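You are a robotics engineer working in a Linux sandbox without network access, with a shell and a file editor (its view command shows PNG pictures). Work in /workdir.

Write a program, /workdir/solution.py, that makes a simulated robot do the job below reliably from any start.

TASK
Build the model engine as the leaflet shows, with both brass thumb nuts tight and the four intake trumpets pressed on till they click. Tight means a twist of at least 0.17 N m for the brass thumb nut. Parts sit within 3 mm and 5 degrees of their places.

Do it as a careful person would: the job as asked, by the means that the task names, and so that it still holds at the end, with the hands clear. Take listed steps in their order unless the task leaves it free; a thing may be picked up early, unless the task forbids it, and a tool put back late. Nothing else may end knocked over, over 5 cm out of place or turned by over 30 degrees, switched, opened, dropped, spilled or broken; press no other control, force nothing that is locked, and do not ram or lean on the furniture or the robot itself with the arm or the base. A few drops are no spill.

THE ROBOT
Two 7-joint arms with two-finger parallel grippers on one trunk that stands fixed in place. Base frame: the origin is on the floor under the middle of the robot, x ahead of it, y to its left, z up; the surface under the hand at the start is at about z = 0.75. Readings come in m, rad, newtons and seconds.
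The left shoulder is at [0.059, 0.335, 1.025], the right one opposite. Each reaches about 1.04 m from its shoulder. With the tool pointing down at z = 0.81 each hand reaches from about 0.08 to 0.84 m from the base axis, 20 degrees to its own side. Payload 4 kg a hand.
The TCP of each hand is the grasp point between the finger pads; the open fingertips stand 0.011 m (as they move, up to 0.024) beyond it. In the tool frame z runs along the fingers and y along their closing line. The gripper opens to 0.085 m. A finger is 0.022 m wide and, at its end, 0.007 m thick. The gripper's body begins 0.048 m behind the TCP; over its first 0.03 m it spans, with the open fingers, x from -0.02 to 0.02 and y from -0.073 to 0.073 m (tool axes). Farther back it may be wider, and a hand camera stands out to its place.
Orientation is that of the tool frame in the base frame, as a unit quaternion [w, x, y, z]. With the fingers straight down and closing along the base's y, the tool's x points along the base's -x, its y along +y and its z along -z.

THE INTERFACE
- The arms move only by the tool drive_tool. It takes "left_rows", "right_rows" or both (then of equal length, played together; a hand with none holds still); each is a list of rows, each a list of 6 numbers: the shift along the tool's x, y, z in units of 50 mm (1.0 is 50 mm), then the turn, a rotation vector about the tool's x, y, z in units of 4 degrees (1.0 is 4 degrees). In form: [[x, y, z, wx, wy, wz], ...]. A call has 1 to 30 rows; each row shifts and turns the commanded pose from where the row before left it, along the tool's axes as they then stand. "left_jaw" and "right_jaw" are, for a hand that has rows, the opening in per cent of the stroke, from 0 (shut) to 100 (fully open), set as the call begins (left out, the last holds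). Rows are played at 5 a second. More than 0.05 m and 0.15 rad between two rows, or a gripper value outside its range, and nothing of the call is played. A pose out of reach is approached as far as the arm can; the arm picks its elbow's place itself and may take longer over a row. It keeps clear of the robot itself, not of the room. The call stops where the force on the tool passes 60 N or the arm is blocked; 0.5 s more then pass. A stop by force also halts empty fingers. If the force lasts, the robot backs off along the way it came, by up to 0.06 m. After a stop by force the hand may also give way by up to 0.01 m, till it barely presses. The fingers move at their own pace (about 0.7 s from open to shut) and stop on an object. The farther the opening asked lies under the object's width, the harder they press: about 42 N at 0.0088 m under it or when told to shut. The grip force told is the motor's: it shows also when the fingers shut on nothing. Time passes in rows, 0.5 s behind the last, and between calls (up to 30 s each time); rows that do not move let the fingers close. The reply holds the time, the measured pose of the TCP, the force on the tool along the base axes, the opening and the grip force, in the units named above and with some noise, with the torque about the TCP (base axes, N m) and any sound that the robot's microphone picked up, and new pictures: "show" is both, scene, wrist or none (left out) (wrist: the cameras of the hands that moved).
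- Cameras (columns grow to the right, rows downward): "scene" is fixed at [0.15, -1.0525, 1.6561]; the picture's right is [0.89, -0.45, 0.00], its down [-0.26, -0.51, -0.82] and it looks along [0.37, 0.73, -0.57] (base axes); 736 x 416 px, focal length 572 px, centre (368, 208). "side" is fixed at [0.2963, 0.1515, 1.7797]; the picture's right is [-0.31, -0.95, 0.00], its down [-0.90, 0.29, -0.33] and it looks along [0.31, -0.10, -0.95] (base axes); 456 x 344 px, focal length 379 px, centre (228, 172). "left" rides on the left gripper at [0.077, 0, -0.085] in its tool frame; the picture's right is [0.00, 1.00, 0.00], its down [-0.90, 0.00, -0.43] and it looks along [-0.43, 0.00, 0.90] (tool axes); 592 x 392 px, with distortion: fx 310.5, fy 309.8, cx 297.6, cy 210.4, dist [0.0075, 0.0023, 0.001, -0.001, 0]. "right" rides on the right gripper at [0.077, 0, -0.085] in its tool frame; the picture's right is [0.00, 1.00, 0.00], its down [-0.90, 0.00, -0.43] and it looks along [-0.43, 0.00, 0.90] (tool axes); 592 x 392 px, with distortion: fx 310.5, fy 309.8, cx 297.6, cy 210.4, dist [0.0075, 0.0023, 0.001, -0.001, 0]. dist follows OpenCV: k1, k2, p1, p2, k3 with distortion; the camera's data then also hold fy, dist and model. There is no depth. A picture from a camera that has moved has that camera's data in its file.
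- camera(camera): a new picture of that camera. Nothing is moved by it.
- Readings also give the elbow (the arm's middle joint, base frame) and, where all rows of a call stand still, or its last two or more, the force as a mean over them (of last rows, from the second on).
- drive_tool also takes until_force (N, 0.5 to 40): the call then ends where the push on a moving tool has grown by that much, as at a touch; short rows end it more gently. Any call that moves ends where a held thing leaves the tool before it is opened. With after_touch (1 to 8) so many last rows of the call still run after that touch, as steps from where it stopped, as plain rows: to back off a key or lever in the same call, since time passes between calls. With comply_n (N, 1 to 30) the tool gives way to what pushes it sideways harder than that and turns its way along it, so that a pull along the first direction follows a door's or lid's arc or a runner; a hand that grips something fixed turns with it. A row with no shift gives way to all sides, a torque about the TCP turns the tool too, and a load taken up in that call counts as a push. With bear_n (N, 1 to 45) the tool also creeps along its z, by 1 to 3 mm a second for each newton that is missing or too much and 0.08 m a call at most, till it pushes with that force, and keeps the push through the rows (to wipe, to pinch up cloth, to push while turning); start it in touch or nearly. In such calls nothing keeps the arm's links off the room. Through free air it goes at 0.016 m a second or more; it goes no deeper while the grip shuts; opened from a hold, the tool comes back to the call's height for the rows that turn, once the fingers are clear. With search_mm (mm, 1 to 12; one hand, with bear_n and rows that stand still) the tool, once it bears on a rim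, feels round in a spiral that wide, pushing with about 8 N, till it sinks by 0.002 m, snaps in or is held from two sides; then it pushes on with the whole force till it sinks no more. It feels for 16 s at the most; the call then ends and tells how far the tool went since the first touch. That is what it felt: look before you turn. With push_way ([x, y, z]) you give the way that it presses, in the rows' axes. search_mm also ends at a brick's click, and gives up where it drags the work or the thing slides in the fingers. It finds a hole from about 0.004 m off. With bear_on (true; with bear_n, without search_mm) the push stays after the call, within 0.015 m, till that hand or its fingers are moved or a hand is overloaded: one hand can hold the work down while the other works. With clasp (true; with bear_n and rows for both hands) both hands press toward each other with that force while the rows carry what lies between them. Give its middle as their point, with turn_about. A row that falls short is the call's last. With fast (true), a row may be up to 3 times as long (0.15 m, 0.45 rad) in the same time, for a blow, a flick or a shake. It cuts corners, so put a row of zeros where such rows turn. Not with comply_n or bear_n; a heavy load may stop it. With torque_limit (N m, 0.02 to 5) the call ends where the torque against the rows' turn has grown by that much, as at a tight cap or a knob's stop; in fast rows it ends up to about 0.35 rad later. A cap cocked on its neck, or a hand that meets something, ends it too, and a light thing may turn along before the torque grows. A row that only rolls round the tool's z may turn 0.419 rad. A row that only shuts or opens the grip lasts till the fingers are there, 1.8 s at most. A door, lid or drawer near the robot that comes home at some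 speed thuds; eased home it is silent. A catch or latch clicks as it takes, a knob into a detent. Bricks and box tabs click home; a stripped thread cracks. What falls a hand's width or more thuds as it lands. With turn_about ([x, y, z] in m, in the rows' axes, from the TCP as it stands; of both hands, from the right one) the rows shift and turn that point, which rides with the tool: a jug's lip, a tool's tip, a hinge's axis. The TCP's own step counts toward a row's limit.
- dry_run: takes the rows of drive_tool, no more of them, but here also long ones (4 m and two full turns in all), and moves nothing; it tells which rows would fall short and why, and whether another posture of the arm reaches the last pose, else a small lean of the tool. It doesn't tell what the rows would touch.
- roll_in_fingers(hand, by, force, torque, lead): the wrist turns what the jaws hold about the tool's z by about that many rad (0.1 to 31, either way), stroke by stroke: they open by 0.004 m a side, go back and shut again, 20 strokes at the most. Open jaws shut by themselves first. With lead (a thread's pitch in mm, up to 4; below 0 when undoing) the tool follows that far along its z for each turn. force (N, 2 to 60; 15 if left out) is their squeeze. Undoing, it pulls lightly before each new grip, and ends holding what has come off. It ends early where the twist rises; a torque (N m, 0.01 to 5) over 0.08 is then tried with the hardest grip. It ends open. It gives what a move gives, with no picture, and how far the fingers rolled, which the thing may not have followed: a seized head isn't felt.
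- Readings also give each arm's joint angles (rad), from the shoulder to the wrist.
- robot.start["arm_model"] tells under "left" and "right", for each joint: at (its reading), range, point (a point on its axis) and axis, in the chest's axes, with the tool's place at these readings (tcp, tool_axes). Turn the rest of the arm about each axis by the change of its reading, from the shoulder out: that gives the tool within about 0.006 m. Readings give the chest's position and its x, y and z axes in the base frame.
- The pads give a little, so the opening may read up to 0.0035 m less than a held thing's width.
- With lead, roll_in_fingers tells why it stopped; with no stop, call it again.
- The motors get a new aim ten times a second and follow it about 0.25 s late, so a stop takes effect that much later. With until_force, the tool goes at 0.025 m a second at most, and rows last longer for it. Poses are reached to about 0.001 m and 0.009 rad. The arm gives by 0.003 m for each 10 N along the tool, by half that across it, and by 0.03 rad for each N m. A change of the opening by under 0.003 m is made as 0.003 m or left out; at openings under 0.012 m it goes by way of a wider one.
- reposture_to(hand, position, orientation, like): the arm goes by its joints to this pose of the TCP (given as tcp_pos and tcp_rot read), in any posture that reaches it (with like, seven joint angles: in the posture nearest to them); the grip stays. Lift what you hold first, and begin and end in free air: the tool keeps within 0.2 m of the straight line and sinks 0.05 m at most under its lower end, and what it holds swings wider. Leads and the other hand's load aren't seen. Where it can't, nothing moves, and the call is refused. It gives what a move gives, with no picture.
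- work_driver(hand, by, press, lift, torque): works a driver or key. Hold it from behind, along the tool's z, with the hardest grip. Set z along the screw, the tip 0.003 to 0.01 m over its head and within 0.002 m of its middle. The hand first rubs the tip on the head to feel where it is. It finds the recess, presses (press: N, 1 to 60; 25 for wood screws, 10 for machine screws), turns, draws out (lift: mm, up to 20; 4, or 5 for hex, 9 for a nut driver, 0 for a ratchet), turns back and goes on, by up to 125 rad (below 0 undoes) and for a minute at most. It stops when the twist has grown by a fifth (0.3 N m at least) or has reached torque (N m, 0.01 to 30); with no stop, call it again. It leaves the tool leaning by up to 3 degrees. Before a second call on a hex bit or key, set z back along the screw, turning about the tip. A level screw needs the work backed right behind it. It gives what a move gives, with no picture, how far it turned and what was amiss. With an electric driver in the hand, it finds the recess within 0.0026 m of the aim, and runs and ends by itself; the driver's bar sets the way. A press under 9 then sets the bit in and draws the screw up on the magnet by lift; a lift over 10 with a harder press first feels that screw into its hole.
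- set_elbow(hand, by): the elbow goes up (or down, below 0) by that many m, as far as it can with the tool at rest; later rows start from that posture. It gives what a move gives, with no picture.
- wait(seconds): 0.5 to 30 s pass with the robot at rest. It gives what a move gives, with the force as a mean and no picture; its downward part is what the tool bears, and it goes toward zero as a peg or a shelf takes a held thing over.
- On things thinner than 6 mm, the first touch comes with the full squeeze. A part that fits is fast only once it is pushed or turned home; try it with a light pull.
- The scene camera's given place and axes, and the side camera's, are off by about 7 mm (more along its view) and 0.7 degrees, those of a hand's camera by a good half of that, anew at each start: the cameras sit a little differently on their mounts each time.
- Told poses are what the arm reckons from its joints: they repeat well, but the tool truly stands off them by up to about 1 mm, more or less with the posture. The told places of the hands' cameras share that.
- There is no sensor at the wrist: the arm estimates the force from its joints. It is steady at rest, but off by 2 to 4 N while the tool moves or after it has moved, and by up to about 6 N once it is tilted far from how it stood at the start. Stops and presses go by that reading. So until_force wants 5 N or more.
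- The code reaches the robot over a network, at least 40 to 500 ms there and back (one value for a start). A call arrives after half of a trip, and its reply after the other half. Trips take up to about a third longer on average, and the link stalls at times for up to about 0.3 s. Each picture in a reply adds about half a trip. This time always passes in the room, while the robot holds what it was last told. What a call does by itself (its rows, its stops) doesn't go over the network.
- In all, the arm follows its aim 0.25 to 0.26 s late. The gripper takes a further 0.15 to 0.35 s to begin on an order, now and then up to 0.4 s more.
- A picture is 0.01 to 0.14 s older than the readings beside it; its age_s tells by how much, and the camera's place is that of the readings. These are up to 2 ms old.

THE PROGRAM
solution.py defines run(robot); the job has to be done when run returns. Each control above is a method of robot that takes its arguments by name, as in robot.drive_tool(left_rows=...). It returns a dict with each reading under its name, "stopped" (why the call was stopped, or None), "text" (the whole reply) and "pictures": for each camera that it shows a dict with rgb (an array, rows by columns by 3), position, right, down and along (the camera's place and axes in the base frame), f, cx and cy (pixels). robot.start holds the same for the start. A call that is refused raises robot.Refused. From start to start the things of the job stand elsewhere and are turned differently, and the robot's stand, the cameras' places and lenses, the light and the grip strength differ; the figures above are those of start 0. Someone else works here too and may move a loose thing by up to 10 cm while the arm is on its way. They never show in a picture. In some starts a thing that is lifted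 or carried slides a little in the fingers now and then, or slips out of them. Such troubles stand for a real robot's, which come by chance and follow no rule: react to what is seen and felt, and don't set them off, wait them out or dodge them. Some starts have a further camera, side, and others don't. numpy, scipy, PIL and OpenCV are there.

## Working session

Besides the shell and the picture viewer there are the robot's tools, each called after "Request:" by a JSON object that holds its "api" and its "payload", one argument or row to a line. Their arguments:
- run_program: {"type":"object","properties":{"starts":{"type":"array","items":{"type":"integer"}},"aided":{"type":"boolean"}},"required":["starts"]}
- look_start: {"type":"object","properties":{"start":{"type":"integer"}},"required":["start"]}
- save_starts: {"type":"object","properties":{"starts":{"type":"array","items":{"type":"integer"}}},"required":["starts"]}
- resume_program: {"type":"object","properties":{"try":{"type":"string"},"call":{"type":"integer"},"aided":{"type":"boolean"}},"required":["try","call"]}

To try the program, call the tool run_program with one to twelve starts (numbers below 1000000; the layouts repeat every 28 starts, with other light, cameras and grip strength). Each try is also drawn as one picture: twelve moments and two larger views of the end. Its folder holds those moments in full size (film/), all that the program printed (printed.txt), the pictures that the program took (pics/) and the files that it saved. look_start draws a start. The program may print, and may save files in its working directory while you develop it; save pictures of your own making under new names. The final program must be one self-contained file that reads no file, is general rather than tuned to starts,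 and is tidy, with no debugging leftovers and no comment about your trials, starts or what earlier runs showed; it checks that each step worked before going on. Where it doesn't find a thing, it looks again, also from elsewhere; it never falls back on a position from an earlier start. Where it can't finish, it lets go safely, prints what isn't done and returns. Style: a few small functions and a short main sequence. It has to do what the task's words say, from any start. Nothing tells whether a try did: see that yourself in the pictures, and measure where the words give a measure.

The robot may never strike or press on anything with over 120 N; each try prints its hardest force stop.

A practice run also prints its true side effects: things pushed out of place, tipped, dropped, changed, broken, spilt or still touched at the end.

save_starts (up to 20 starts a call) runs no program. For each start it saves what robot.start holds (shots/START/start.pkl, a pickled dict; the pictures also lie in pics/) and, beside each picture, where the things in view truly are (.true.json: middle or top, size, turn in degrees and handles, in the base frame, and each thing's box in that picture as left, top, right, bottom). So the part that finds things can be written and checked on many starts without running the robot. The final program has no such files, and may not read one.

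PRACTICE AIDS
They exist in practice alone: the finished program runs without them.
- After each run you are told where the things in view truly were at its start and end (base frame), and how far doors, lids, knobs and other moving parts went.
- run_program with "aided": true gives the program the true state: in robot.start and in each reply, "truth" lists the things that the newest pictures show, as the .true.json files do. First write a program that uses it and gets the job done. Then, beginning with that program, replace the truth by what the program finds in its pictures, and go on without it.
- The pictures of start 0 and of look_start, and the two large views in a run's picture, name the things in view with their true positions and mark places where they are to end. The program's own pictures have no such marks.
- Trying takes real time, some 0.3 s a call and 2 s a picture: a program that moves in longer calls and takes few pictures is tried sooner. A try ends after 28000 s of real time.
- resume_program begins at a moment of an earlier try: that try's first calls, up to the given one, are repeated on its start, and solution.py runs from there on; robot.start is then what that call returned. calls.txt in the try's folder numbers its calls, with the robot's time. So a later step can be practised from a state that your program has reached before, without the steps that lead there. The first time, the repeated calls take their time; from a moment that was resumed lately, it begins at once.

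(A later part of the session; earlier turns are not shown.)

```bash
cd /workdir/dev; cat src/1_shapes.py src/2_vision.py
```

```text
"""Builds the model engine of the leaflet with two arms and their hand cameras.

Lengths are in mm and angles in degrees; a pose is a 4 x 4 matrix. Every part is found
by fitting a wire model of it to the edges in the hand cameras' pictures.
"""
import re
from collections import Counter
from contextlib import suppress
from dataclasses import dataclass, field, replace
from functools import cached_property, lru_cache
from itertools import product, takewhile

import cv2
import numpy as np
from numpy.linalg import inv, norm
from scipy.ndimage import maximum_filter1d
from scipy.spatial import KDTree
from scipy.spatial.transform import Rotation

TABLE = 750.0
BENCH = (200, 940, -560, 560)  # x and y range in which parts are looked for
X, Y, Z = np.eye(3)
GREY, RED, GOLD, NOT_GREY, NOT_GOLD = (0, 1), (1, 1), (2, 1), (0, 0), (2, 0)  # tints, and if they are there


# ---------------------------------------------------------------- poses

def frame(x=0, y=0, z=0, yaw=0, pitch=0, roll=0):
    """The pose with this origin and these turns about z, y and x."""
    return rigid(Rotation.from_euler("ZYX", [yaw, pitch, roll], degrees=True), (x, y, z))


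def rigid(rotation, origin):
    pose = np.eye(4)
    pose[:3, :3], pose[:3, 3] = rotation.as_matrix(), origin
    return pose


def nudge(step):
    """The pose of a small step: three shifts and a rotation vector."""
    return rigid(Rotation.from_rotvec(step[3:], degrees=True), step[:3])


def as_step(pose):
    return np.r_[pose[:3, 3], Rotation.from_matrix(pose[:3, :3]).as_rotvec(degrees=True)]


def shifted(pose, by):
    return frame(*by) @ pose


def moved(pose, points):
    return np.asarray(points) @ pose[:3, :3].T + pose[:3, 3]


def heading(vector):
    return np.degrees(np.arctan2(vector[..., 1], vector[..., 0]))


def apart(a, b):
    return norm(a[:3, 3] - b[:3, 3])


# ---------------------------------------------------------------- wire models

class Shape:
    """Boxes and rods, with points along the edges that a camera sees of them."""

    def __init__(self, pitch=3.0, bonus=0.0):
        self.pitch = pitch
        self.bonus = bonus              # added to its edges' score: above 0 if glints drown them
        self.solids = np.zeros((0, 9))  # centre, half size, 1 for each axis across a rod
        self.marks = np.zeros((0, 7))   # point, direction, radius if it is a rod's side
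        self.probes = np.zeros((0, 5))  # point, which tint, whether it is there

    def line(self, a, b, radius=0.0):
        a, way = np.array(a, float), np.subtract(b, a)
        count = max(2, round(norm(way) / self.pitch))
        points = a + np.outer((np.arange(count) + 0.5) / count, way)
        self.marks = np.r_[self.marks, np.c_[points, [[*way / norm(way), radius]] * count]]
        return self

    def outline(self, xs, ys, z):
        for x, y in zip(xs, ys):
            self.line((x, ys[0], z), (x, ys[1], z)).line((xs[0], y, z), (xs[1], y, z))
        return self

    def ring(self, centre, radius, axis=Z):
        count = max(12, round(8 * radius / self.pitch))
        angle = (np.arange(count)[:, None] + 0.5) * 2 * np.pi / count
        out = np.cos(angle) * np.roll(axis, 1) + np.sin(angle) * np.roll(axis, 2)
        marks = np.c_[centre + radius * out, np.cross(axis, out), np.zeros(count)]
        self.marks = np.r_[self.marks, marks]
        return self

    def solid(self, xs, ys, zs):
        spans = np.array([xs, ys, zs], float)
        self.solids = np.r_[self.solids, [[*spans.mean(1), *np.ptp(spans, axis=1) / 2, 0, 0, 0]]]
        return self

    def box(self, xs, ys, zs):
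        for x, y in product(xs, ys):
            self.line((x, y, zs[0]), (x, y, zs[1]))
        return self.solid(xs, ys, zs).outline(xs, ys, zs[0]).outline(xs, ys, zs[1])

    def rod(self, radius, span, axis=Z, at=(0, 0, 0), rims=(0, 1)):
        ends = at + np.outer(span, axis)
        half = radius * (1 - axis) + axis * np.ptp(span) / 2
        self.solids = np.r_[self.solids, [[*ends.mean(0), *half, *1 - axis]]]
        for rim in rims:
            self.ring(ends[rim], radius, axis)
        return self.line(*ends, radius).line(*ends, -radius)

    def paint(self, xs, ys, zs, colour):
        self.probes = np.r_[self.probes, [(*point, *colour) for point in product(xs, ys, zs)]]
        return self

    def joined(self, other, at=(0, 0, 0)):
        both = Shape()
        both.solids = np.r_[self.solids, other.solids + np.r_[at, np.zeros(6)]]
        both.marks, both.probes = np.r_[self.marks, other.marks + np.r_[at, np.zeros(4)]], self.probes
        return both

    def edges(self, eye):
        """Points and directions of the edges that are in sight from the eye."""
        points, ways, radius = self.marks[:, :3], self.marks[:, 3:6], self.marks[:, 6:]
        out = eye - points
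        out -= ways * (out * ways).sum(1, keepdims=True)
        far = norm(out, axis=1, keepdims=True) + 1e-9
        lean = np.clip(radius / far, -1, 1)
        points = points + radius * (out * lean + np.cross(ways, out) * np.sqrt(1 - lean ** 2)) / far
        seen = (abs(lean[:, 0]) < 0.9) & ~self.hides(points, eye)
        return points[seen], ways[seen]

    def hides(self, points, eye):
        """Whether the line from each point to the eye runs through a solid."""
        centre, half, across = self.solids[:, :3], self.solids[:, 3:6] - 0.3, self.solids[:, 6:]
        way = eye - points + 1e-9
        is_near = norm(np.cross(way, eye - centre.mean(0)), axis=1) < self.radius * norm(way, axis=1)
        if not is_near.any():
            return is_near
        start, way = points[is_near, None] - centre, way[is_near, None]
        first, last = (-half * np.sign(way) - start) / way, (half * np.sign(way) - start) / way
        a, b = (way ** 2 * across).sum(2) + 1e-12, (way * start * across).sum(2)
        c = (start ** 2 * across).sum(2) - (half * across).max(1) ** 2
        root, is_rod = np.sqrt(np.maximum(b * b - a * c, 0)), across.any(1)
        first = np.maximum(first.max(2), np.where(is_rod, (-b - root) / a, 0))
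        last = np.minimum(last.min(2), np.where(is_rod, (-b + root) / a, 1))
        is_near[is_near] = (np.maximum(first, 0) < np.minimum(last, 1)).any(1)
        return is_near

    def gap(self, points):
        """About how far each point is from the solids; below 0 inside."""
        centre, half, across = np.split(self.solids, 3, axis=1)
        off = abs(points[:, None] - centre)
        off = np.where(across, norm(off * across, axis=2, keepdims=True), off)
        return (off - half).max(2).min(1)

    @cached_property
    def radius(self):
        centre = self.solids[:, :3]
        return norm(abs(centre - centre.mean(0)) + self.solids[:, 3:6], axis=1).max()

    @cached_property
    def skin(self):
        """Points spread over the solids' surfaces."""
        found = []
        for centre, half, across in self.solids.reshape(-1, 3, 3):
            steps = [np.linspace(-1, 1, 2 + int(min(h / 3, 1 + h / 8))) for h in half]
            unit = np.array([p for p in product(*steps) if np.abs(p).max() == 1])
            reach = np.maximum(norm(unit * across, axis=1, keepdims=True), 1)
            found.append(centre + half * np.where(across, unit / reach, unit))
        return np.vstack(found)


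def both(size):
    return -size, size


STUDS = ((-68, 10), (68, -10))
CYLINDERS = (-42, -14, 14, 42)
SPIGOT_ROW = -29
DECK, BLOCK_TOP, HEAD_TOP, COVER_TOP, STUD_TOP = 43.7, 83.7, 103.7, 127.7, 139


def crankcase():
    shape = Shape(4).solid(both(102), both(48), (1, 15)).outline(both(102), both(48), 15)
    shape.outline(both(102), both(48), 2).outline(both(35), (-43, -33), 15.3)
    shape.outline(both(78), both(21), 15.3).outline(both(56), both(15), DECK)
    for side in both(1):
        shape.solid(both(78), (15 * side, 21 * side), (15, DECK))
        shape.line((-78, 21 * side, DECK), (78, 21 * side, DECK))
        for end in both(1):
            shape.solid((56 * end, 78 * end), (4.2 * side, 21 * side), (15, DECK))
            shape.line((56 * end, 4.2 * side, DECK), (78 * end, 4.2 * side, DECK))
            shape.line((78 * end, 4.2 * side, DECK), (78 * end, 21 * side, DECK))
            shape.line((78 * end, 21 * side, 15), (78 * end, 21 * side, DECK))
    for x, y in STUDS:
        shape.rod(3, (DECK, STUD_TOP), at=(x, y, 0), rims=())
    shape.paint(range(-30, 31, 10), [38], [15], GREY).paint(range(-30, 31, 10), [-38], [15], NOT_GREY)
    return shape.paint(both(92), (-40, 0, 40), [15], GREY)


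def drilled(shape, top):
    """Block, head and cover each have a hole for either stud."""
    for x, y in STUDS:
        shape.ring((x, y, top), 3.4)
    return shape


def block():
    shape = drilled(Shape().box(both(78), both(17.6), (0, 40)), 40)
    for x in CYLINDERS:
        shape.ring((x, 0, 40), 12.8)
    return shape.paint(both(68), both(8), [30], GREY).paint(both(28), both(12), [30], GREY)


def head():
    shape = drilled(Shape().box(both(78), both(17.6), (0, 20)), 20).box(both(55), (-39, -17.6), (8, 20))
    for x, side in product(both(26), both(1)):
        shape.box((x - 3, x + 3), (3.8 * side, 9 * side), (20, 33))
    for x in CYLINDERS:
        shape.rod(5, (20, 26.5), at=(x, SPIGOT_ROW, 0), rims=(0,)).ring((x, SPIGOT_ROW, 27.5), 4)
    return shape.paint((-70, -40, 0, 40, 70), [0], [15], GREY).paint(CYLINDERS, [-30], [15], GREY)


def cover():
    shape = Shape().box(both(78), both(17), (0, 20.5)).solid(both(75), both(14), (20, 24))
    return drilled(shape, 24).paint(range(-70, 71, 28), both(12), [18], RED)


def crankshaft():
    shape = Shape(bonus=0.4).rod(3.9, (-80, -51), X, rims=()).rod(3.9, (51, 80), X, rims=())
    for x, side in product(CYLINDERS, both(6.5)):
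        shape.rod(11.5, (x + side - 2.5, x + side + 2.5), X).paint([x + side], [0], [5], GREY)
        shape.paint([x + side], [3 * side], [0], NOT_GREY)
    shape.paint([84.5], (-8, 0, 8), [5], GREY).paint([-84], (-4, 0, 4), [2], GOLD)
    return shape.rod(16.9, (80.9, 88), X).rod(10, (-86.6, -81.1), X)


def camshaft():
    shape = Shape(2, bonus=0.6).rod(3, both(51), X)
    for x, side in product((7, 17.5, 34.5, 46), both(1)):
        shape.rod(5.3, (x * side - 3, x * side + 3), X).paint([x * side], both(1), [1], GREY)
    shape.paint((-50, -48, 48, 50), both(1), [0], GREY).paint((-57, -55, 55, 57), both(1), [0], NOT_GREY)
    return shape.paint(range(-48, 49, 8), both(8.5), [0], NOT_GREY)


def shaft_rest():
    """Its thin plate is modelled as sunk into the table, since a fingertip may well land on it."""
    shape = Shape(bonus=0.1).solid(both(71), both(36), (-4, -2)).outline(both(71), both(36), 4)
    for end, side in product(both(1), repeat=2):
        shape.box((61.3 * end, 68.7 * end), (16.7 + 5.8 * side, 16.7 + 12 * side), (4, 29.3))
        shape.box((23.5 * end, 28.5 * end), (-20.4 + 5 * side, -20.4 + 10 * side), (4, 22))
    return shape.paint(both(50), (-30, -10), [4], NOT_GREY)


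def liner():
    shape = Shape(2, bonus=-0.14).rod(9.9, (0, 25), rims=(0,)).rod(12, (25, 28), rims=(1,)).ring(28 * Z, 7.9)
    return shape.paint(both(7), both(7), [28], NOT_GOLD).paint(both(14), both(14), [28], NOT_GREY)


def fallen_liner(is_lying):
    shape = Shape(2, bonus=0.1 if is_lying else -0.14).rod(9.9, (0, 25), rims=(0,)).rod(12, (25, 28))
    shape.ring(0 * Z, 7.9).ring(28 * Z, 7.9)
    if is_lying:
        return shape.paint([-9.5], both(2), (3, 8, 13, 18), GREY).paint([0], both(18), (4, 14, 24), NOT_GREY)
    return shape.paint(both(6), both(6), [0], NOT_GOLD).paint(both(12), both(12), [0], NOT_GREY)


def thumb_nut():
    shape = Shape(2).rod(12.4, (5, 14), rims=(0,)).ring(15 * Z, 11.85).ring(15 * Z, 3.2)
    return shape.solid(both(4), both(4), (0, 5)).paint(both(6), both(6), [13], GOLD)


def trumpet():
    shape = Shape(2).rod(9.1, (0, 3)).rod(7, (3, 34), rims=()).rod(10.8, (41, 42), rims=(1,))
    return shape.solid(both(6), both(6), (34, 41)).paint([0], both(4), (4, 15, 27, 38), GOLD)


def tip_depth(width):
    """How far the fingertips stand beyond the TCP at this opening."""
    return np.sqrt(57.5 ** 2 - (width / 2 - 5.5) ** 2) - 33


@lru_cache
def gripper_shape(width):
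    """Fingers and gripper body, in the tool's frame."""
    shape, tip = Shape(), tip_depth(width)
    for side in both(1):
        for half, thick, near, far in ((11, 7.5, 0, 10), (11, 12, 10, 34), (15, 28, 34, 62)):
            shape.solid(both(half), (side * width / 2, side * (width / 2 + thick)), (tip - far, tip - near))
    return shape.solid(both(20), both(63 + width / 8), (-100, -48))


@lru_cache
def hand_shape(width):
    """The gripper with the camera and the wrist behind it."""
    shape = Shape().solid((-62, 38), both(38), (-140, -76)).solid((62, 102), both(14), (-114, -78))
    return shape.solid((-46, 74), both(47), (-240, -140)).joined(gripper_shape(width))


def pad_edges(width):
    """The edges of the finger pads that the hand's own camera sees."""
    shape, tip = Shape(2), tip_depth(width)
    for side in both(1):
        y = side * width / 2
        shape.line((-11, y, tip - 34), (-11, y, tip - 4)).line((-8, y, tip), (8, y, tip))
        shape.line((11, y + 1.55 * side, tip - 32), (11, y + 1.55 * side, tip - 4))
        shape.line((10.4, y + side, tip - 0.6), (10.4, y + 6 * side, tip - 0.6))
    return shape


# ---------------------------------------------------------------- seeing

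MOUNT = frame(77, 0, -84.3, pitch=-25.5) @ frame(yaw=90)  # a hand camera in its tool's frame
ON_TABLE = (20, 20, 0.3, 0.05, 0.05, 20)  # how far a fit may shift and turn a thing, per axis


def grain(image):
    """Edge directions as complex numbers of the doubled angle, of length near 1 on a clear edge."""
    shade = cv2.GaussianBlur(np.log(image + 15), (0, 0), 0.8)
    gx, gy = (cv2.Sobel(shade, -1, dx, 1 - dx, scale=1 / 8) for dx in (1, 0))
    xx, yy, xy = (cv2.transform(a * b, np.ones((1, 3))) for a, b in ((gx, gx), (gy, gy), (gx, gy)))
    return (xx - yy + 2j * xy) / (xx + yy + 0.004)


class View:
    """One picture of a hand camera, with the place it was taken from."""

    def __init__(self, picture, hand):
        self.hand, self.width = hand, hand.width
        self.lens = np.array([[picture["f"], 0, picture["cx"]],
                              [0, picture.get("fy", picture["f"]), picture["cy"]], [0, 0, 1]])
        bent = np.array(picture.get("dist", np.zeros(5)), float)
        self.image = cv2.undistort(picture["rgb"].astype(np.float32), self.lens, bent)
        axes = np.c_[picture["right"], picture["down"], picture["along"]]
        self.tool = rigid(Rotation.from_matrix(axes), 1000 * np.array(picture["position"])) @ inv(MOUNT)
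        self.blockers = [(gripper_shape(round(self.width - 2)), self.tool)]

    @property
    def camera(self):
        return self.tool @ self.hand.mount

    @cached_property
    def grain(self):
        return grain(self.image)

    @cached_property
    def hue(self):
        shade = np.log(self.image + 10)
        return cv2.transform(shade, np.array([[-1.0, 0, 1], [1, -1, 0], [0, 1, -1]]))

    @cached_property
    def tint(self):
        """How much greyer, redder and more golden than the wooden table each pixel is: 0 to 1."""
        return np.clip((self.hue - self.hand.wood - 0.1) / 0.22, 0, 1).astype(np.float32)

    def pixels(self, points):
        """Where points of the camera's frame show."""
        return points[..., :2] / np.maximum(points[..., 2:], 1) * self.lens.diagonal()[:2] + self.lens[:2, 2]

    def shows(self, points, others=()):
        """Which points of the base frame lie in the picture with nothing in front of them."""
        spots = self.pixels(moved(inv(self.camera), points))
        seen = ((spots > 6) & (spots < np.subtract(self.image.shape[1::-1], 7))).all(1)
        for shape, pose in [*self.blockers, *others]:
            back = inv(pose)
            seen[seen] = ~shape.hides(moved(back, points[seen]), moved(back, self.camera[:3, 3]))
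        return seen

    def edges(self, shape, pose, others=()):
        points, ways = shape.edges(moved(inv(pose), self.camera[:3, 3]))
        seen = self.shows(moved(pose, points), others)
        return points[seen], ways[seen]

    def trace(self, edges, pose):
        """The pixels of model edges and the unit vectors across them."""
        to_camera = inv(self.camera) @ pose
        spots = self.pixels(moved(to_camera, edges[0]))
        along = self.pixels(moved(to_camera, edges[0] + 0.1 * edges[1])) - spots
        return spots, along[:, ::-1] * (1, -1) / (norm(along, axis=1, keepdims=True) + 1e-9)

    def sample(self, spots, image=None):
        spots = spots.astype(np.float32)
        return cv2.remap(self.image if image is None else image, spots[..., 0], spots[..., 1],
                         cv2.INTER_CUBIC, borderMode=cv2.BORDER_REPLICATE)

    def agreement(self, edges, pose):
        """For each model edge point, how well the picture's edges run along it: -1 to 1."""
        spots, across = self.trace(edges, pose)
        column, row = np.clip(np.rint(spots), 0, np.subtract(self.image.shape[1::-1], 1)).astype(int).T
        return (self.grain[row, column] * (across @ (1, -1j)) ** 2).real

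    def miscolour(self, shape, pose, others=()):
        """For each of the model's colour probes in sight, how wrong the picture's tint is: 0 to 1."""
        points, (which, wanted) = moved(pose, shape.probes[:, :3]), shape.probes[:, 3:].T
        tints = self.sample(self.pixels(moved(inv(self.camera), points))[None], self.tint)[0]
        return abs(which.astype(int).choose(tints.T) - wanted)[self.shows(points, others)]

    def measure(self, edges, pose, reach):
        """Pixels from each model edge point to the picture's edge, their weights, and
        how each point's pixel follows a step of the thing."""
        spots, across = self.trace(edges, pose)
        steps = np.arange(-reach - 1, reach + 1.1, 0.5)
        strip = spots[:, None] + steps[:, None] * across[:, None]
        colour = sum(self.sample(strip + k * across[:, None, ::-1] * (1, -1)) for k in (-1, 0, 1)) / 3
        slope = norm(colour[:, 2:] - colour[:, :-2], axis=2)
        peaks = (slope[:, 1:-1] >= slope[:, :-2]) & (slope[:, 1:-1] > slope[:, 2:])
        liking = peaks * np.sqrt(slope[:, 1:-1]) * np.exp(-(steps[2:-2] / reach) ** 2)
        best, rows = liking.argmax(1), np.arange(len(spots))
        before, peak, after = (slope[rows, best + k] for k in range(3))
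        miss = steps[best + 2] + 0.25 * (before - after) / np.minimum(before - 2 * peak + after, -1e-6)
        weight = peaks.any(1) * np.clip((peak - 3) / 17, 0, 1)
        to_camera = inv(self.camera) @ pose
        points, gain = moved(to_camera, edges[0]), across * self.lens.diagonal()[:2]
        pull = np.c_[gain, -(gain * points[:, :2]).sum(1) / points[:, 2]] / points[:, 2:] @ to_camera[:3, :3]
        return np.where(weight > 0, miss, 0), weight, np.c_[pull, np.radians(np.cross(edges[0], pull))]


def solve(miss, weight, slopes, reach, stiffness, drift):
    """The step that best explains the misses, outliers aside, against a spring to the first guess."""
    step = np.zeros(len(stiffness))
    for _ in range(6):
        trust = weight / (1 + ((miss - slopes @ step) / (0.2 * reach)) ** 2) / 4
        firmness = slopes.T @ (trust[:, None] * slopes) + stiffness
        step = np.linalg.solve(firmness, slopes.T @ (trust * miss) - stiffness @ drift)
    return step


def sightings(shape, pose, views, others=()):
    found = [(view, view.edges(shape, pose, others)) for view in views]
    return [(view, edges) for view, edges in found if len(edges[0]) > 5]


def rating(shape, agreement, miscolour):
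    return (agreement + shape.bonus) * np.maximum(1.2 - 1.2 / max(float(shape.probes[:, 4].mean()), 0.5) * miscolour, 0)


def likeness(shape, pose, views, others=()):
    """How well the pictures' edges bear out a thing at this pose: about 0 for not at all, 1 at best."""
    lines = [view.agreement(edges, pose) for view, edges in sightings(shape, pose, views, others)]
    return np.concatenate(lines + [np.zeros(10)]).mean()


def match(shape, pose, views, others=()):
    """The same by edges and colour together, for a thing on the table."""
    wrong = [view.miscolour(shape, pose, others) for view in views]
    return rating(shape, likeness(shape, pose, views, others), np.concatenate(wrong + [[1]]).mean())


def fit(shape, guess, views, play=ON_TABLE, others=(), axes=None, reaches=(9, 5, 3, 2, 2)):
    """The pose near the guess at which the model's edges lie on the pictures'.
    The play is about the given axes; without them, about the guess's own."""
    pose = guess
    basis = np.kron(np.eye(2), np.eye(3) if axes is None else guess[:3, :3].T @ axes[:3, :3])
    stiffness = basis @ np.diag(np.power(play, -2.0)) @ basis.T
    for turn, reach in enumerate(reaches):
        if turn in (0, 2):
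            seen = sightings(shape, pose, views, others)
        if not seen:
            break
        parts = map(np.concatenate, zip(*[view.measure(edges, pose, reach) for view, edges in seen]))
        pose = pose @ nudge(solve(*parts, reach, stiffness, as_step(inv(guess) @ pose)))
    return pose


def best_fit(shape, guesses, views, play, others=(), axes=None):
    """The likeness and pose of the best fit from these guesses, of which the first has a lead."""
    poses = [fit(shape, guess, views, play, others, axes) for guess in guesses]
    scores = np.array([likeness(shape, pose, views, others) for pose in poses])
    best = np.argmax(scores + 0.12 * (np.arange(len(poses)) == 0))
    return scores[best], poses[best]


def calibrate(views, shape=None, pose=None, reaches=(5, 3, 2, 2)):
    """Fits the cameras' mounts to their hands' own fingers and, if given, to a thing on the table."""
    hands = list({view.hand.name: view.hand for view in views}.values())
    stiffness = np.diag(np.power((20.0, 20, 20, 2, 2, 2) * len(hands) + (20, 20, 0.02, 0.02, 0.02, 20), -2))
    for reach in reaches:
        rows = []
        for view in views:
            marks = pad_edges(view.width).marks
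            targets = [((marks[:, :3], marks[:, 3:6]), view.tool, 0)]
            targets += [(edges, pose, 1) for _, edges in sightings(shape, pose, [view])] if shape else []
            for edges, place, is_free in targets:
                miss, weight, slopes = view.measure(edges, place, reach)
                link = inv(view.camera) @ place
                pull, twist = slopes[:, :3] @ link[:3, :3].T, slopes[:, 3:] @ link[:3, :3].T
                twist = twist + np.radians(np.cross(link[:3, 3], pull))
                by_mounts = np.kron([hand is view.hand for hand in hands], np.c_[-pull, -twist])
                rows.append((miss, weight, np.c_[by_mounts, is_free * slopes]))
        drift = np.concatenate([as_step(inv(MOUNT) @ hand.mount) for hand in hands] + [np.zeros(6)])
        steps = solve(*map(np.concatenate, zip(*rows)), reach, stiffness, drift).reshape(-1, 6)
        for hand, step in zip(hands, steps):
            hand.mount = hand.mount @ nudge(step)
        pose = pose @ nudge(steps[-1]) if shape else None


def find_mount(hand, views):
    """A first calibration from the fingers alone, wherever the camera sits on its mount."""
    pads = [(view, np.split(pad_edges(view.width).marks[::2, :6], 2, axis=1)) for view in views]

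    def fitness(mount):
        hand.mount = mount
        return np.mean([view.agreement(edges, view.tool).mean() for view, edges in pads])

    def refined(mount):
        hand.mount = mount
        calibrate(views, reaches=(6, 4, 3, 2, 2))
        return hand.mount

    shifts = product(np.arange(-10, 10.1, 1.25), np.arange(-10, 10.1, 2.5), np.arange(-12, 12.1, 4))
    mounts = sorted((MOUNT @ frame(*shift) for shift in shifts), key=fitness)
    hand.mount = max(map(refined, mounts[-8:]), key=fitness)


def flattened(image, warp, size):
    return cv2.warpPerspective(image, warp, size, flags=cv2.WARP_INVERSE_MAP | cv2.INTER_LINEAR)


class PlanView:
    """Several views laid over each other at any height, to search a stretch of the table."""
    CELL, LAYER, WAYS, RIM = 1.5, 5, 8, 80

    def __init__(self, views, area, others=()):
        self.views, self.others, self.corner = views, others, np.array(area[::2], float)
        self.size = tuple(int(np.ptp(span) / self.CELL) for span in (area[:2], area[2:]))
        self.layers = {}

    @cached_property
    def masks(self):
        """For each view, a small picture of how much each pixel counts."""
        masks = []
        for view in self.views:
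            columns, rows = np.meshgrid(*(np.arange(0, n, 4) for n in view.image.shape[1::-1]))
            rays = np.c_[columns.ravel(), rows.ravel(), np.ones(rows.size)] @ inv(view.lens).T
            fall = np.maximum(-rays @ view.camera[2, :3], 0.01)
            on_table = moved(view.camera, rays * ((view.camera[2, 3] - TABLE) / fall)[:, None])
            free = view.shows(on_table, self.others).reshape(rows.shape)
            steep = (fall / norm(rays, axis=1)).reshape(rows.shape)
            masks.append((cv2.erode(free.astype(np.uint8), np.ones((3, 3))) * steep ** 2).astype(np.float32))
        return masks

    def layer(self, index):
        """Maps in per cent of what lies at this height: one for each edge direction, then the tints."""
        if index not in self.layers:
            total = np.zeros((*self.size[::-1], 6), np.float32)
            plane = np.array([[self.CELL, 0, self.corner[0]], [0, self.CELL, self.corner[1]],
                              [0, 0, TABLE + index * self.LAYER], [0, 0, 1]])
            for view, mask in zip(self.views, self.masks):
                warp = view.lens @ inv(view.camera)[:3] @ plane
                weight = flattened(mask, np.diag([0.25, 0.25, 1]) @ warp, self.size)
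                x, y, w, h = cv2.boundingRect((weight > 0).astype(np.uint8))
                if w > 4 and h > 4:
                    warp = warp @ [[1, 0, x], [0, 1, y], [0, 0, 1]]
                    lines, tint = grain(flattened(view.image, warp, (w, h))), flattened(view.tint, warp, (w, h))
                    maps = np.dstack([lines.real, lines.imag, tint, np.ones((h, w), np.float32)])
                    total[y:y + h, x:x + w] += maps * weight[y:y + h, x:x + w, None]
            real, imaginary, *tints = np.moveaxis(100 * total[..., :5] / (total[..., 5:] + 0.1), 2, 0)
            angles = np.arange(self.WAYS, dtype=np.float32) * 2 * np.pi / self.WAYS
            maps = [real * np.cos(angle) + imaginary * np.sin(angle) for angle in angles] + tints
            self.layers[index] = [np.pad(np.rint(one).astype(np.int16), self.RIM) for one in maps]
        return self.layers[index]

    def under(self, point, which):
        """One of the maps, shifted so that each cell holds what lies at this offset from it."""
        x, y = np.rint(point[:2] / self.CELL).astype(int) + self.RIM
        return self.layer(round(point[2] / self.LAYER))[which][y:y + self.size[1], x:x + self.size[0]]

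    def search(self, shape, lie, yaws, count):
        """The likeliest poses of a thing that lies so on the table, turned by one of the yaws."""
        points, ways = shape.edges(moved(inv(lie), 1e4 * Z))
        level = np.flatnonzero((abs(ways @ lie[2, :3]) < 0.5) & (moved(lie, points)[:, 2] > 4))
        level = level[np.linspace(0, len(level) - 1, min(len(level), 90)).astype(int)]
        best, best_yaw = np.zeros(self.size[::-1], np.float32), np.zeros(self.size[::-1])
        for yaw in yaws:
            pose, (lines, wrong) = frame(yaw=yaw) @ lie, np.zeros((2, *best.shape), np.int16)
            for point, way in zip(moved(pose, points[level]), ways[level] @ pose[:3, :3].T):
                lines += self.under(point, round((heading(way) + 90) * self.WAYS / 180) % self.WAYS)
            for point, (which, wanted) in zip(moved(pose, shape.probes[:, :3]), shape.probes[:, 3:]):
                wrong += abs(self.under(point, self.WAYS + int(which)) - 100 * int(wanted))
            score = rating(shape, lines / np.float32(100 * len(level)), wrong / np.float32(100 * len(shape.probes)))
            best_yaw[score > best] = yaw
            best = np.maximum(best, score)
        peaks = np.argwhere((best > 0) & (best == cv2.dilate(best, np.ones((7, 7)))))
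        peaks = peaks[np.argsort(-best[tuple(peaks.T)])[:count]]
        return [frame(*self.corner + self.CELL * peak[::-1], TABLE, best_yaw[tuple(peak)]) @ lie for peak in peaks]

    def clutter(self):
        """Points on whatever else is on the table: other kits and the leaning leaflets."""
        def maps(index):
            return [one[self.RIM:-self.RIM, self.RIM:-self.RIM] for one in self.layer(index)[self.WAYS:]]

        def points(mask, z):
            return np.c_[self.corner + 4 * self.CELL * np.argwhere(mask[::4, ::4])[:, ::-1], np.full(mask[::4, ::4].sum(), z)]

        found, filled = [], True
        for index in range(10):
            filled &= cv2.blur(np.max(maps(index), axis=0), (3, 3)) > 70
            found.append(points(filled, TABLE + index * self.LAYER))
        found = [layer[layer[:, 0] < 770] for layer in found]
        grey, other = maps(0)[0], cv2.blur(np.max(maps(0), axis=0), (41, 21))
        edge = cv2.blur(np.roll(grey, -3, 1) - np.roll(grey, 3, 1), (1, 31))
        feet = points((edge > 45) & (np.roll(other, -22, 1) > 55), TABLE)
        found += [feet[feet[:, 0] > 750] + (0.53 * z, 0, z) for z in range(0, 260, 15)]
        return np.vstack(found)
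```

```bash
cd /workdir/dev; cat src/3_parts.py src/4_hands.py
```

```text
# ---------------------------------------------------------------- the parts

DOWN = frame(pitch=180)  # fingers down, camera on the robot's side


@dataclass(eq=False)
class Grip:
    held: np.ndarray   # the part's pose in the tool's frame
    width: float
    final: bool        # whether the part can be fitted to the engine in this grip
    cost: float = 0
    spare: float = 13  # how much wider than the part the fingers open

    @property
    def opening(self):
        return self.width + self.spare


@dataclass(eq=False)
class Lie:
    """A way in which a part may rest on the table."""
    pose: np.ndarray
    yaws: range
    play: tuple = ON_TABLE
    fallen: Shape = None  # its model then, if only a fall leaves it so


@dataclass(eq=False)
class Kind:
    """A kind of part: its model, and how it may lie and be taken."""
    name: str
    shape: Shape
    lies: list                                 # the first is the handiest
    grips: list = field(default_factory=list)
    twins: list = field(default_factory=list)  # turns that leave it as it is
    rocks: list = field(default_factory=list)  # leans that the closing fingers may give it


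@dataclass(eq=False)
class Part:
    kind: Kind
    lie: Lie
    pose: np.ndarray

    @property
    def shape(self):
        return self.lie.fallen or self.kind.shape

    def reaches_into(self, other):
        middles = moved(inv(other.pose) @ self.pose, self.kind.shape.solids[:, :3])
        return other.kind.shape.gap(middles).min() < 0

    def is_clear_of(self, others):
        """The posts of the shafts' rest may stand between a shaft's webs, so they do not count."""
        return not any(self.reaches_into(other) or other.reaches_into(self)
                       for other in others if REST not in (self.kind, other.kind))

    def floats(self, others):
        """Whether neither the table nor one of the others bears it."""
        skin = moved(self.pose, self.kind.shape.skin)
        return skin[:, 2].min() > TABLE + 3 and all(
            other.kind.shape.gap(moved(inv(other.pose), skin)).min() > 8 for other in others)


@dataclass(eq=False)
class Step:
    """One part's way onto the engine, in the crankcase's frame."""
    kind: Kind
    seat: tuple
    level: float      # the height that the fingertips have to stay above
    entry: float      # the part's height just before it meets what guides it
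    aside: float = 0  # how far off to look from, if the part hides its seat
    force: float = 15
    nudges: tuple = ((0, 0), (1, 0), (-1, 0), (0, 1), (0, -1))  # tried in turn where it does not go in


def turned(pose, step, play=ON_TABLE, ends=(0, 180), fallen=None):
    return [Lie(pose, range(end, end + 180, step), play, fallen) for end in ends]


def upright(pose=np.eye(4), fallen=None):
    return [Lie(pose, range(1), ON_TABLE[:5] + (0.01,), fallen)]


def grips(tips, floor, width, tilts, final, lie=np.eye(4), **more):
    """Grips from above on a part that lies so, tilted about the closing line by each of the tilts.
    The fingertips are at tips, or as much higher as keeps their corners above the floor."""
    found = []
    for tilt, yaw in product(tilts, (0, 180)):
        height = max(tips[2], floor + 11 * abs(np.sin(np.radians(tilt))))
        tool = frame(*tips[:2], height, pitch=tilt) @ frame(yaw=yaw) @ DOWN @ frame(z=-tip_depth(width))
        found.append(Grip(inv(tool) @ lie, width, abs(tilt) <= final, **more))
    return found


def rocking(y, z):
    return [frame(y=y, z=z, roll=roll) @ frame(y=-y, z=-z) for roll in both(10)]


SLOPING = (20, 20, 8, 0.01, 8, 20)  # a shaft lies on the table, on a wooden rest or half on each
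LYING, TOPPLED = frame(-14, 0, 9.9, pitch=85.2), frame(-21, 0, 9.2, pitch=87.5)  # a liner, a trumpet
TILTS = (0, -10, 10, -20, 20, -30, 30)
FLIPS = [frame(), frame(yaw=180)]
ROLLS = [frame(roll=roll) for roll in TILTS]
SPINS = [frame(yaw=yaw) for yaw in range(0, 360, 15)]

BLOCK = Kind("cylinder block", block(), turned(frame(), 3, ends=[0]),
             grips((0, 0, 12), 4, 35.6, TILTS, 20), FLIPS, rocking(0, 25))
HEAD = Kind("cylinder head", head(), turned(frame(), 3),
            grips((0, -10.7, 4), 2, 57, TILTS, 20), [frame()], rocking(-10.7, 14))
COVER = Kind("cam cover", cover(), turned(frame(), 3, ends=[0]),
             grips((0, 0, 10), 9, 35, TILTS, 20), FLIPS, rocking(0, 17))
CRANKSHAFT = Kind("crankshaft", crankshaft(),
                  turned(frame(z=13.5, pitch=-2.4), 3, SLOPING) + turned(frame(z=24), 3, SLOPING),
                  [grip for x in (14, 0, 28) for grip in grips((x, 0, -5), -8, 23.5, TILTS, 10, cost=abs(x - 14) / 10)],
                  ROLLS)
CAMSHAFT = Kind("camshaft", camshaft(),
                turned(frame(z=5.8), 4, ends=[0]) + [Lie(frame(z=z), range(0, 180, 4), SLOPING) for z in (11, 19)],
                grips((0, 0, -4), -4, 12, TILTS, 10, spare=8)
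                + grips((40, 0, -4), -4, 12, (0, 20, 40), -1, spare=8, cost=12),
                [flip @ roll for flip in FLIPS for roll in ROLLS])
LINER = Kind("cylinder liner", liner(),
             upright() + turned(LYING, 10, fallen=fallen_liner(True)) + upright(frame(z=28, pitch=180), fallen_liner(False)),
             grips((0, 0, 20), 2, 24, TILTS, 20)
             + grips((3, 0, 2), 2, 24, (35, 45, 55), -1, LYING)
             + grips((-5, 0, 2), 2, 19.8, (0, -20), -1, LYING)
             + grips((0, 0, 2), 2, 19.8, (-45, -55), -1, LYING)
             + grips((0, 0, 2), 2, 28, (0, -20, 20), -1, frame(yaw=90) @ LYING), SPINS)
NUT = Kind("thumb nut", thumb_nut(), upright(), grips((0, 0, 3), 2, 25, TILTS, 0), SPINS)
TRUMPET = Kind("intake trumpet", trumpet(), upright() + turned(TOPPLED, 10),
               grips((0, 0, 32), 2, 22, TILTS, 0)
               + grips((-7, 0, 2), 2, 14.2, (35, 45, 55), 0, TOPPLED)
               + grips((-3, 0, 2), 2, 14.2, TILTS, -1, TOPPLED)
               + grips((0, 0, 2), 2, 42, (20, -20, 30, -30), -1, frame(yaw=90) @ TOPPLED), SPINS)

REST = Kind("shafts' rest", shaft_rest(), turned(frame(), 3))

OVER_STUDS = STUD_TOP + 5
STEPS = [Step(CRANKSHAFT, (0, 0, 39), DECK, DECK + 20),
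         Step(BLOCK, (0, 0, DECK), DECK, OVER_STUDS, 50),
         *[Step(LINER, (x, 0, BLOCK_TOP - 28), BLOCK_TOP, BLOCK_TOP + 6) for x in CYLINDERS],
         Step(HEAD, (0, 0, BLOCK_TOP), BLOCK_TOP, OVER_STUDS, 55),
         Step(CAMSHAFT, (0, 0, HEAD_TOP + 10.3), HEAD_TOP, HEAD_TOP + 22, 45,
              nudges=((4, 0), (-4, 0), (0, 1.5), (0, -1.5), (8, 0), (-8, 0))),
         Step(COVER, (0, 0, HEAD_TOP), HEAD_TOP, OVER_STUDS, 50),
         *[Step(NUT, (x, y, COVER_TOP), COVER_TOP, OVER_STUDS) for x, y in STUDS],
         *[Step(TRUMPET, (x, SPIGOT_ROW, HEAD_TOP), HEAD_TOP, COVER_TOP + 4, force=10) for x in CYLINDERS]]


def candidates(wanted, plan, known=(), may_fall=False):
    """(match, part) for the places where the views seem to show the wanted parts, best first."""
    found = []
    for kind, lie in [(kind, lie) for kind in wanted for lie in kind.lies if may_fall or not lie.fallen]:
        shape = lie.fallen or kind.shape
        guesses = plan.search(shape, lie.pose, lie.yaws, 2 * wanted[kind] + (6 if lie.fallen else 2))
        for guess in guesses + [part.pose for part in known if part.lie is lie]:
            pose = fit(shape, guess, plan.views, lie.play, plan.others, frame(yaw=heading(guess[:3, 0])), (5, 3, 2, 2))
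            found.append((match(shape, pose, plan.views, plan.others), Part(kind, lie, pose)))
    return sorted(found, key=lambda entry: -entry[0])


# ---------------------------------------------------------------- moving

CRUISE = TABLE + 230  # the TCP's height on the way, clear of the studs with any part in hand
LOW = 60              # how high a part is carried over the table and the things on it
UPPER_ARM, FOREARM, WRIST = 421, 314, 309  # the last from the wrist's middle to the TCP
ROLL = (-330, 3)      # how far the wrist's last joint can roll the tool
AT_EASE = [0, 0.3, -0.3, 1.6, 0.1, 1.3, 2]  # joint angles with neither shoulder nor wrist turned over


class Trouble(Exception):
    """A step did not go as it should."""


def upward(tool):
    """The way nearest to straight up in which the fingers slide off what they straddle."""
    way = Z - tool[:3, 1] * tool[2, 1]
    return way / norm(way)


def backed(tool, by):
    return shifted(tool, by * upward(tool))


class Hand:
    """One arm with its gripper and camera."""

    def __init__(self, robot, name):
        self.robot, self.name, self.side = robot, name, 1 if name == "right" else -1
        self.shoulder = np.array([59, -330 * self.side, 1025])
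        self.rest = frame(390, -530 * self.side, 1030, -90 * self.side) @ DOWN
        self.mount, self.wood = MOUNT, np.zeros(3)
        self.skew = np.eye(4)         # the camera's reckoning of the tool against the arm's
        self.part = self.grip = None  # what it holds, and how
        self.clicked = False
        self.note(robot.start)
        self.aim = self.pose

    def note(self, reply):
        """Takes in a reply's readings, and its picture if there is one."""
        read = {key[len(self.name) + 1:]: value for key, value in reply.items() if key.startswith(self.name)}
        told = rigid(Rotation.from_quat(np.roll(read["tcp_rot"], -1)), 1000 * np.array(read["tcp_pos"]))
        self.width, self.joints = 1000 * read["gripper_width"], list(read["joint angles"])
        picture = (reply.get("pictures") or {}).get(self.name)
        if picture:
            self.view = View(picture, self)
            self.skew = inv(told) @ self.view.tool
        self.pose, self.reply, self.push = told @ self.skew, reply, read["wrist_force"][2]
        self.clicked |= any(sound in reply["text"] for sound in ("snap", "click"))

    def bearing(self, poses):
        return heading(poses[..., :3, 3] - self.shoulder)

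    def roll_at(self, poses, near=np.mean(ROLL)):
        """The tool's roll at these poses, counted as the wrist's last joint does."""
        x, z = poses[..., :3, 0], poses[..., :3, 2]
        roll = self.side * (heading(-x - z * x[..., 2:] / (1.0001 - z[..., 2:])) - self.bearing(poses))
        return (roll - near + 180) % 360 + near - 180

    def strain(self, poses):
        """How hard these poses are for the arm: near 0 if easy, infinite if out of its range.
        The wrist has to stay bent downward, since it may turn over where it is straight."""
        z, roll = poses[..., :3, 2], self.roll_at(poses)
        out = poses[..., :3, 3] - WRIST * z - self.shoulder
        far, level = norm(out, axis=-1), norm(out[..., :2], axis=-1)
        fold = np.arccos(np.clip((FOREARM ** 2 + far ** 2 - UPPER_ARM ** 2) / (2 * FOREARM * far), -1, 1))
        slope, ahead = np.arctan2(out[..., 2], level) - fold, (z * out)[..., :2].sum(-1) / level
        bend = np.degrees(np.arcsin(np.clip(ahead * np.sin(slope) - z[..., 2] * np.cos(slope), -1, 1)))
        bend = np.where(ahead * np.cos(slope) + z[..., 2] * np.sin(slope) > 0, bend, 180 - bend)
        cramped = np.maximum(0, far - 670) + np.maximum(0, 250 - out[..., 0]) + 4 * np.maximum(0, abs(bend - 60) - 32)
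        cost = cramped / 15 + far / 600 + 6 * (1 + z[..., 2]) + abs(roll + 110) / 200
        in_range = (280 < far) & (far < 728) & (8 < bend) & (bend < 108) & (ROLL[0] < roll) & (roll < ROLL[1])
        return np.where(in_range & (z[..., 2] < -0.55), cost, np.inf)

    def route(self, *stops, pace=(48, 7.2)):
        """Poses at most a pace apart (mm, degrees) from the present aim through the stops."""
        def posture(pose, roll):
            lean = Rotation.align_vectors([pose[:3, 2]], [-Z])[0].as_rotvec(degrees=True)
            return np.r_[pose[:3, 3], lean[:2], self.bearing(pose) + self.side * roll]

        poses, a = [], posture(self.aim, self.roll_at(self.aim, np.degrees(self.joints[6]) - 160))
        for b in [posture(stop, self.roll_at(stop)) for stop in stops]:
            count = int(max(norm((b - a)[:3]) / pace[0], norm((b - a)[3:]) / pace[1])) + 1
            for x, y, z, *lean, yaw in np.linspace(a, b, count + 1)[1:]:
                poses.append(nudge([x, y, z, *lean, 0]) @ frame(yaw=yaw) @ DOWN)
            a = b
        return poses

    def line(self, by, pace=40):
        """Poses that shift the aim straight by so much."""
        count = int(norm(by) / pace) + 1
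        return [shifted(self.aim, np.multiply(by, (k + 1) / count)) for k in range(count)]

    def high(self, pose, height=CRUISE):
        """The pose lifted to this height at least, and drawn in as far as reach and leaflets ask."""
        pose = shifted(pose, (min(0, 730 - pose[0, 3]), 0, max(0, height - pose[2, 3])))
        out = moved(pose, -WRIST * Z) - self.shoulder
        spare = min(1, np.sqrt(max(710 ** 2 - out[2] ** 2, 0)) / norm(out[:2]))
        return shifted(pose, (spare - 1) * out * (1, 1, 0))

    def rows(self, poses):
        steps = [as_step(inv(a) @ b) for a, b in zip([self.aim, *poses], poses)]
        return {self.name + "_rows": (np.array(steps) / [50, 50, 50, 4, 4, 4]).tolist()}

    def can_follow(self, *stops):
        poses = self.route(*stops, pace=(500, 60))
        return len(poses) <= 30 and "fall short" not in self.robot.dry_run(**self.rows(poses))["text"]

    def order(self, poses, opening=None):
        """The arguments of a drive through the poses."""
        order, self.aim = self.rows(poses), poses[-1]
        if opening is not None:
            order[self.name + "_jaw"] = float(np.clip(opening / 0.853, 0, 100))
        return order

    def drive(self, poses, opening=None, look=False, **options):
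        """Plays the poses, with a picture at the end if asked; returns why that was stopped, if it was."""
        poses = poses + poses[-1:] * look
        for first in range(0, len(poses), 30):
            show = "wrist" if look and first + 30 >= len(poses) else "none"
            self.note(self.robot.drive_tool(**self.order(poses[first:first + 30], opening), show=show, **options))
            is_short = self.reply["stopped"] or "out of reach" in self.reply["text"]
            if is_short:
                self.aim = self.pose
            if self.part and self.width < self.grip.width - 5:
                name, self.part = self.part.kind.name, None
                raise Trouble(f"the {name} slipped out of the fingers")
            if is_short:
                return self.reply["stopped"]

    def go(self, *stops, **options):
        """Moves through free air."""
        if self.drive(self.route(*stops), **options) or norm(as_step(inv(stops[-1]) @ self.pose)) > 8:
            raise Trouble(f"the {self.name} hand did not get where it was sent")

    def travel(self, pose, **options):
        self.go(self.high(self.pose), self.high(pose), pose, **options)

    def carry(self, pose, engine, **options):
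        """Travels with a part, no higher than the engine and the wrist ask, so that it would not fall far."""
        load = np.r_[hand_shape(round(self.width)).skin, moved(self.grip.held, self.part.kind.shape.skin)]
        way, lifts = [self.aim, *self.route(self.high(self.aim, 0), self.high(pose, 0), pose, pace=(30, 7))], []
        for stop in way:
            points = moved(inv(engine) @ stop, load)
            floor = np.where((abs(points[:, :2]) < (120, 66)).all(1), OVER_STUDS + 6, LOW)
            ups = (floor - points[:, 2]).max(initial=0) + np.arange(0, 161, 20)
            lifts.append(ups[np.argmin(np.minimum(self.strain(np.array([shifted(stop, up * Z) for up in ups])), 50) + ups / 8)])
        self.go(*map(shifted, way, np.outer(maximum_filter1d(lifts, 3), Z)), pose, **options)

    def park(self):
        if apart(self.pose, self.rest) > 20:
            self.travel(self.rest)

    def withdraw(self):
        """Lifts the hand clear from wherever it is, and sets the arm right if a joint has turned over."""
        self.aim = self.pose
        if self.pose[2, 3] < CRUISE - 50:
            self.rise(CRUISE - 40 - self.pose[2, 3])
        self.drive(self.route(self.high(self.pose)))
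        if self.joints[1] < 0 or abs(self.joints[4]) > 2 or self.joints[5] < 0:
            turn = np.roll(Rotation.from_matrix(self.rest[:3, :3]).as_quat(), 1)
            self.note(self.robot.reposture_to(hand=self.name, position=list(self.rest[:3, 3] / 1000),
                                              orientation=list(turn), like=AT_EASE))
            self.aim = self.pose

    def settle(self, pose, within=0.5):
        """Corrects small misses, which the joints' friction leaves, until the tool is at the pose."""
        for _ in range(4):
            miss = as_step(inv(self.pose) @ pose)
            if norm(np.r_[pose[:3, :3] @ miss[:3] * (1, 1, 0.5), miss[3:] * 1.2]) < within:
                break
            count = int(max(norm(miss[:3]) / 40, norm(miss[3:]) / 7)) + 1
            self.drive([self.aim @ nudge(miss * (k + 1) / count) for k in range(count)])

    def lower(self, height, force=12, way=Z):
        """Goes down to this height of the TCP or till it meets that force; returns how far above it ends."""
        self.drive(self.line(way * (height - self.pose[2, 3]) / way[2], 8), until_force=force)
        return self.pose[2, 3] - height

    def rise(self, by, **options):
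        self.drive(self.line(by * upward(self.aim), 20), **options)

    def jaws(self, opening):
        self.drive([self.aim], opening)

    def ease(self):
        """Takes off the push with which the tool bears on something."""
        if self.pose[2, 3] > self.aim[2, 3] + 1.5:
            self.drive(self.line((self.pose[2, 3] - self.aim[2, 3]) * Z))
```

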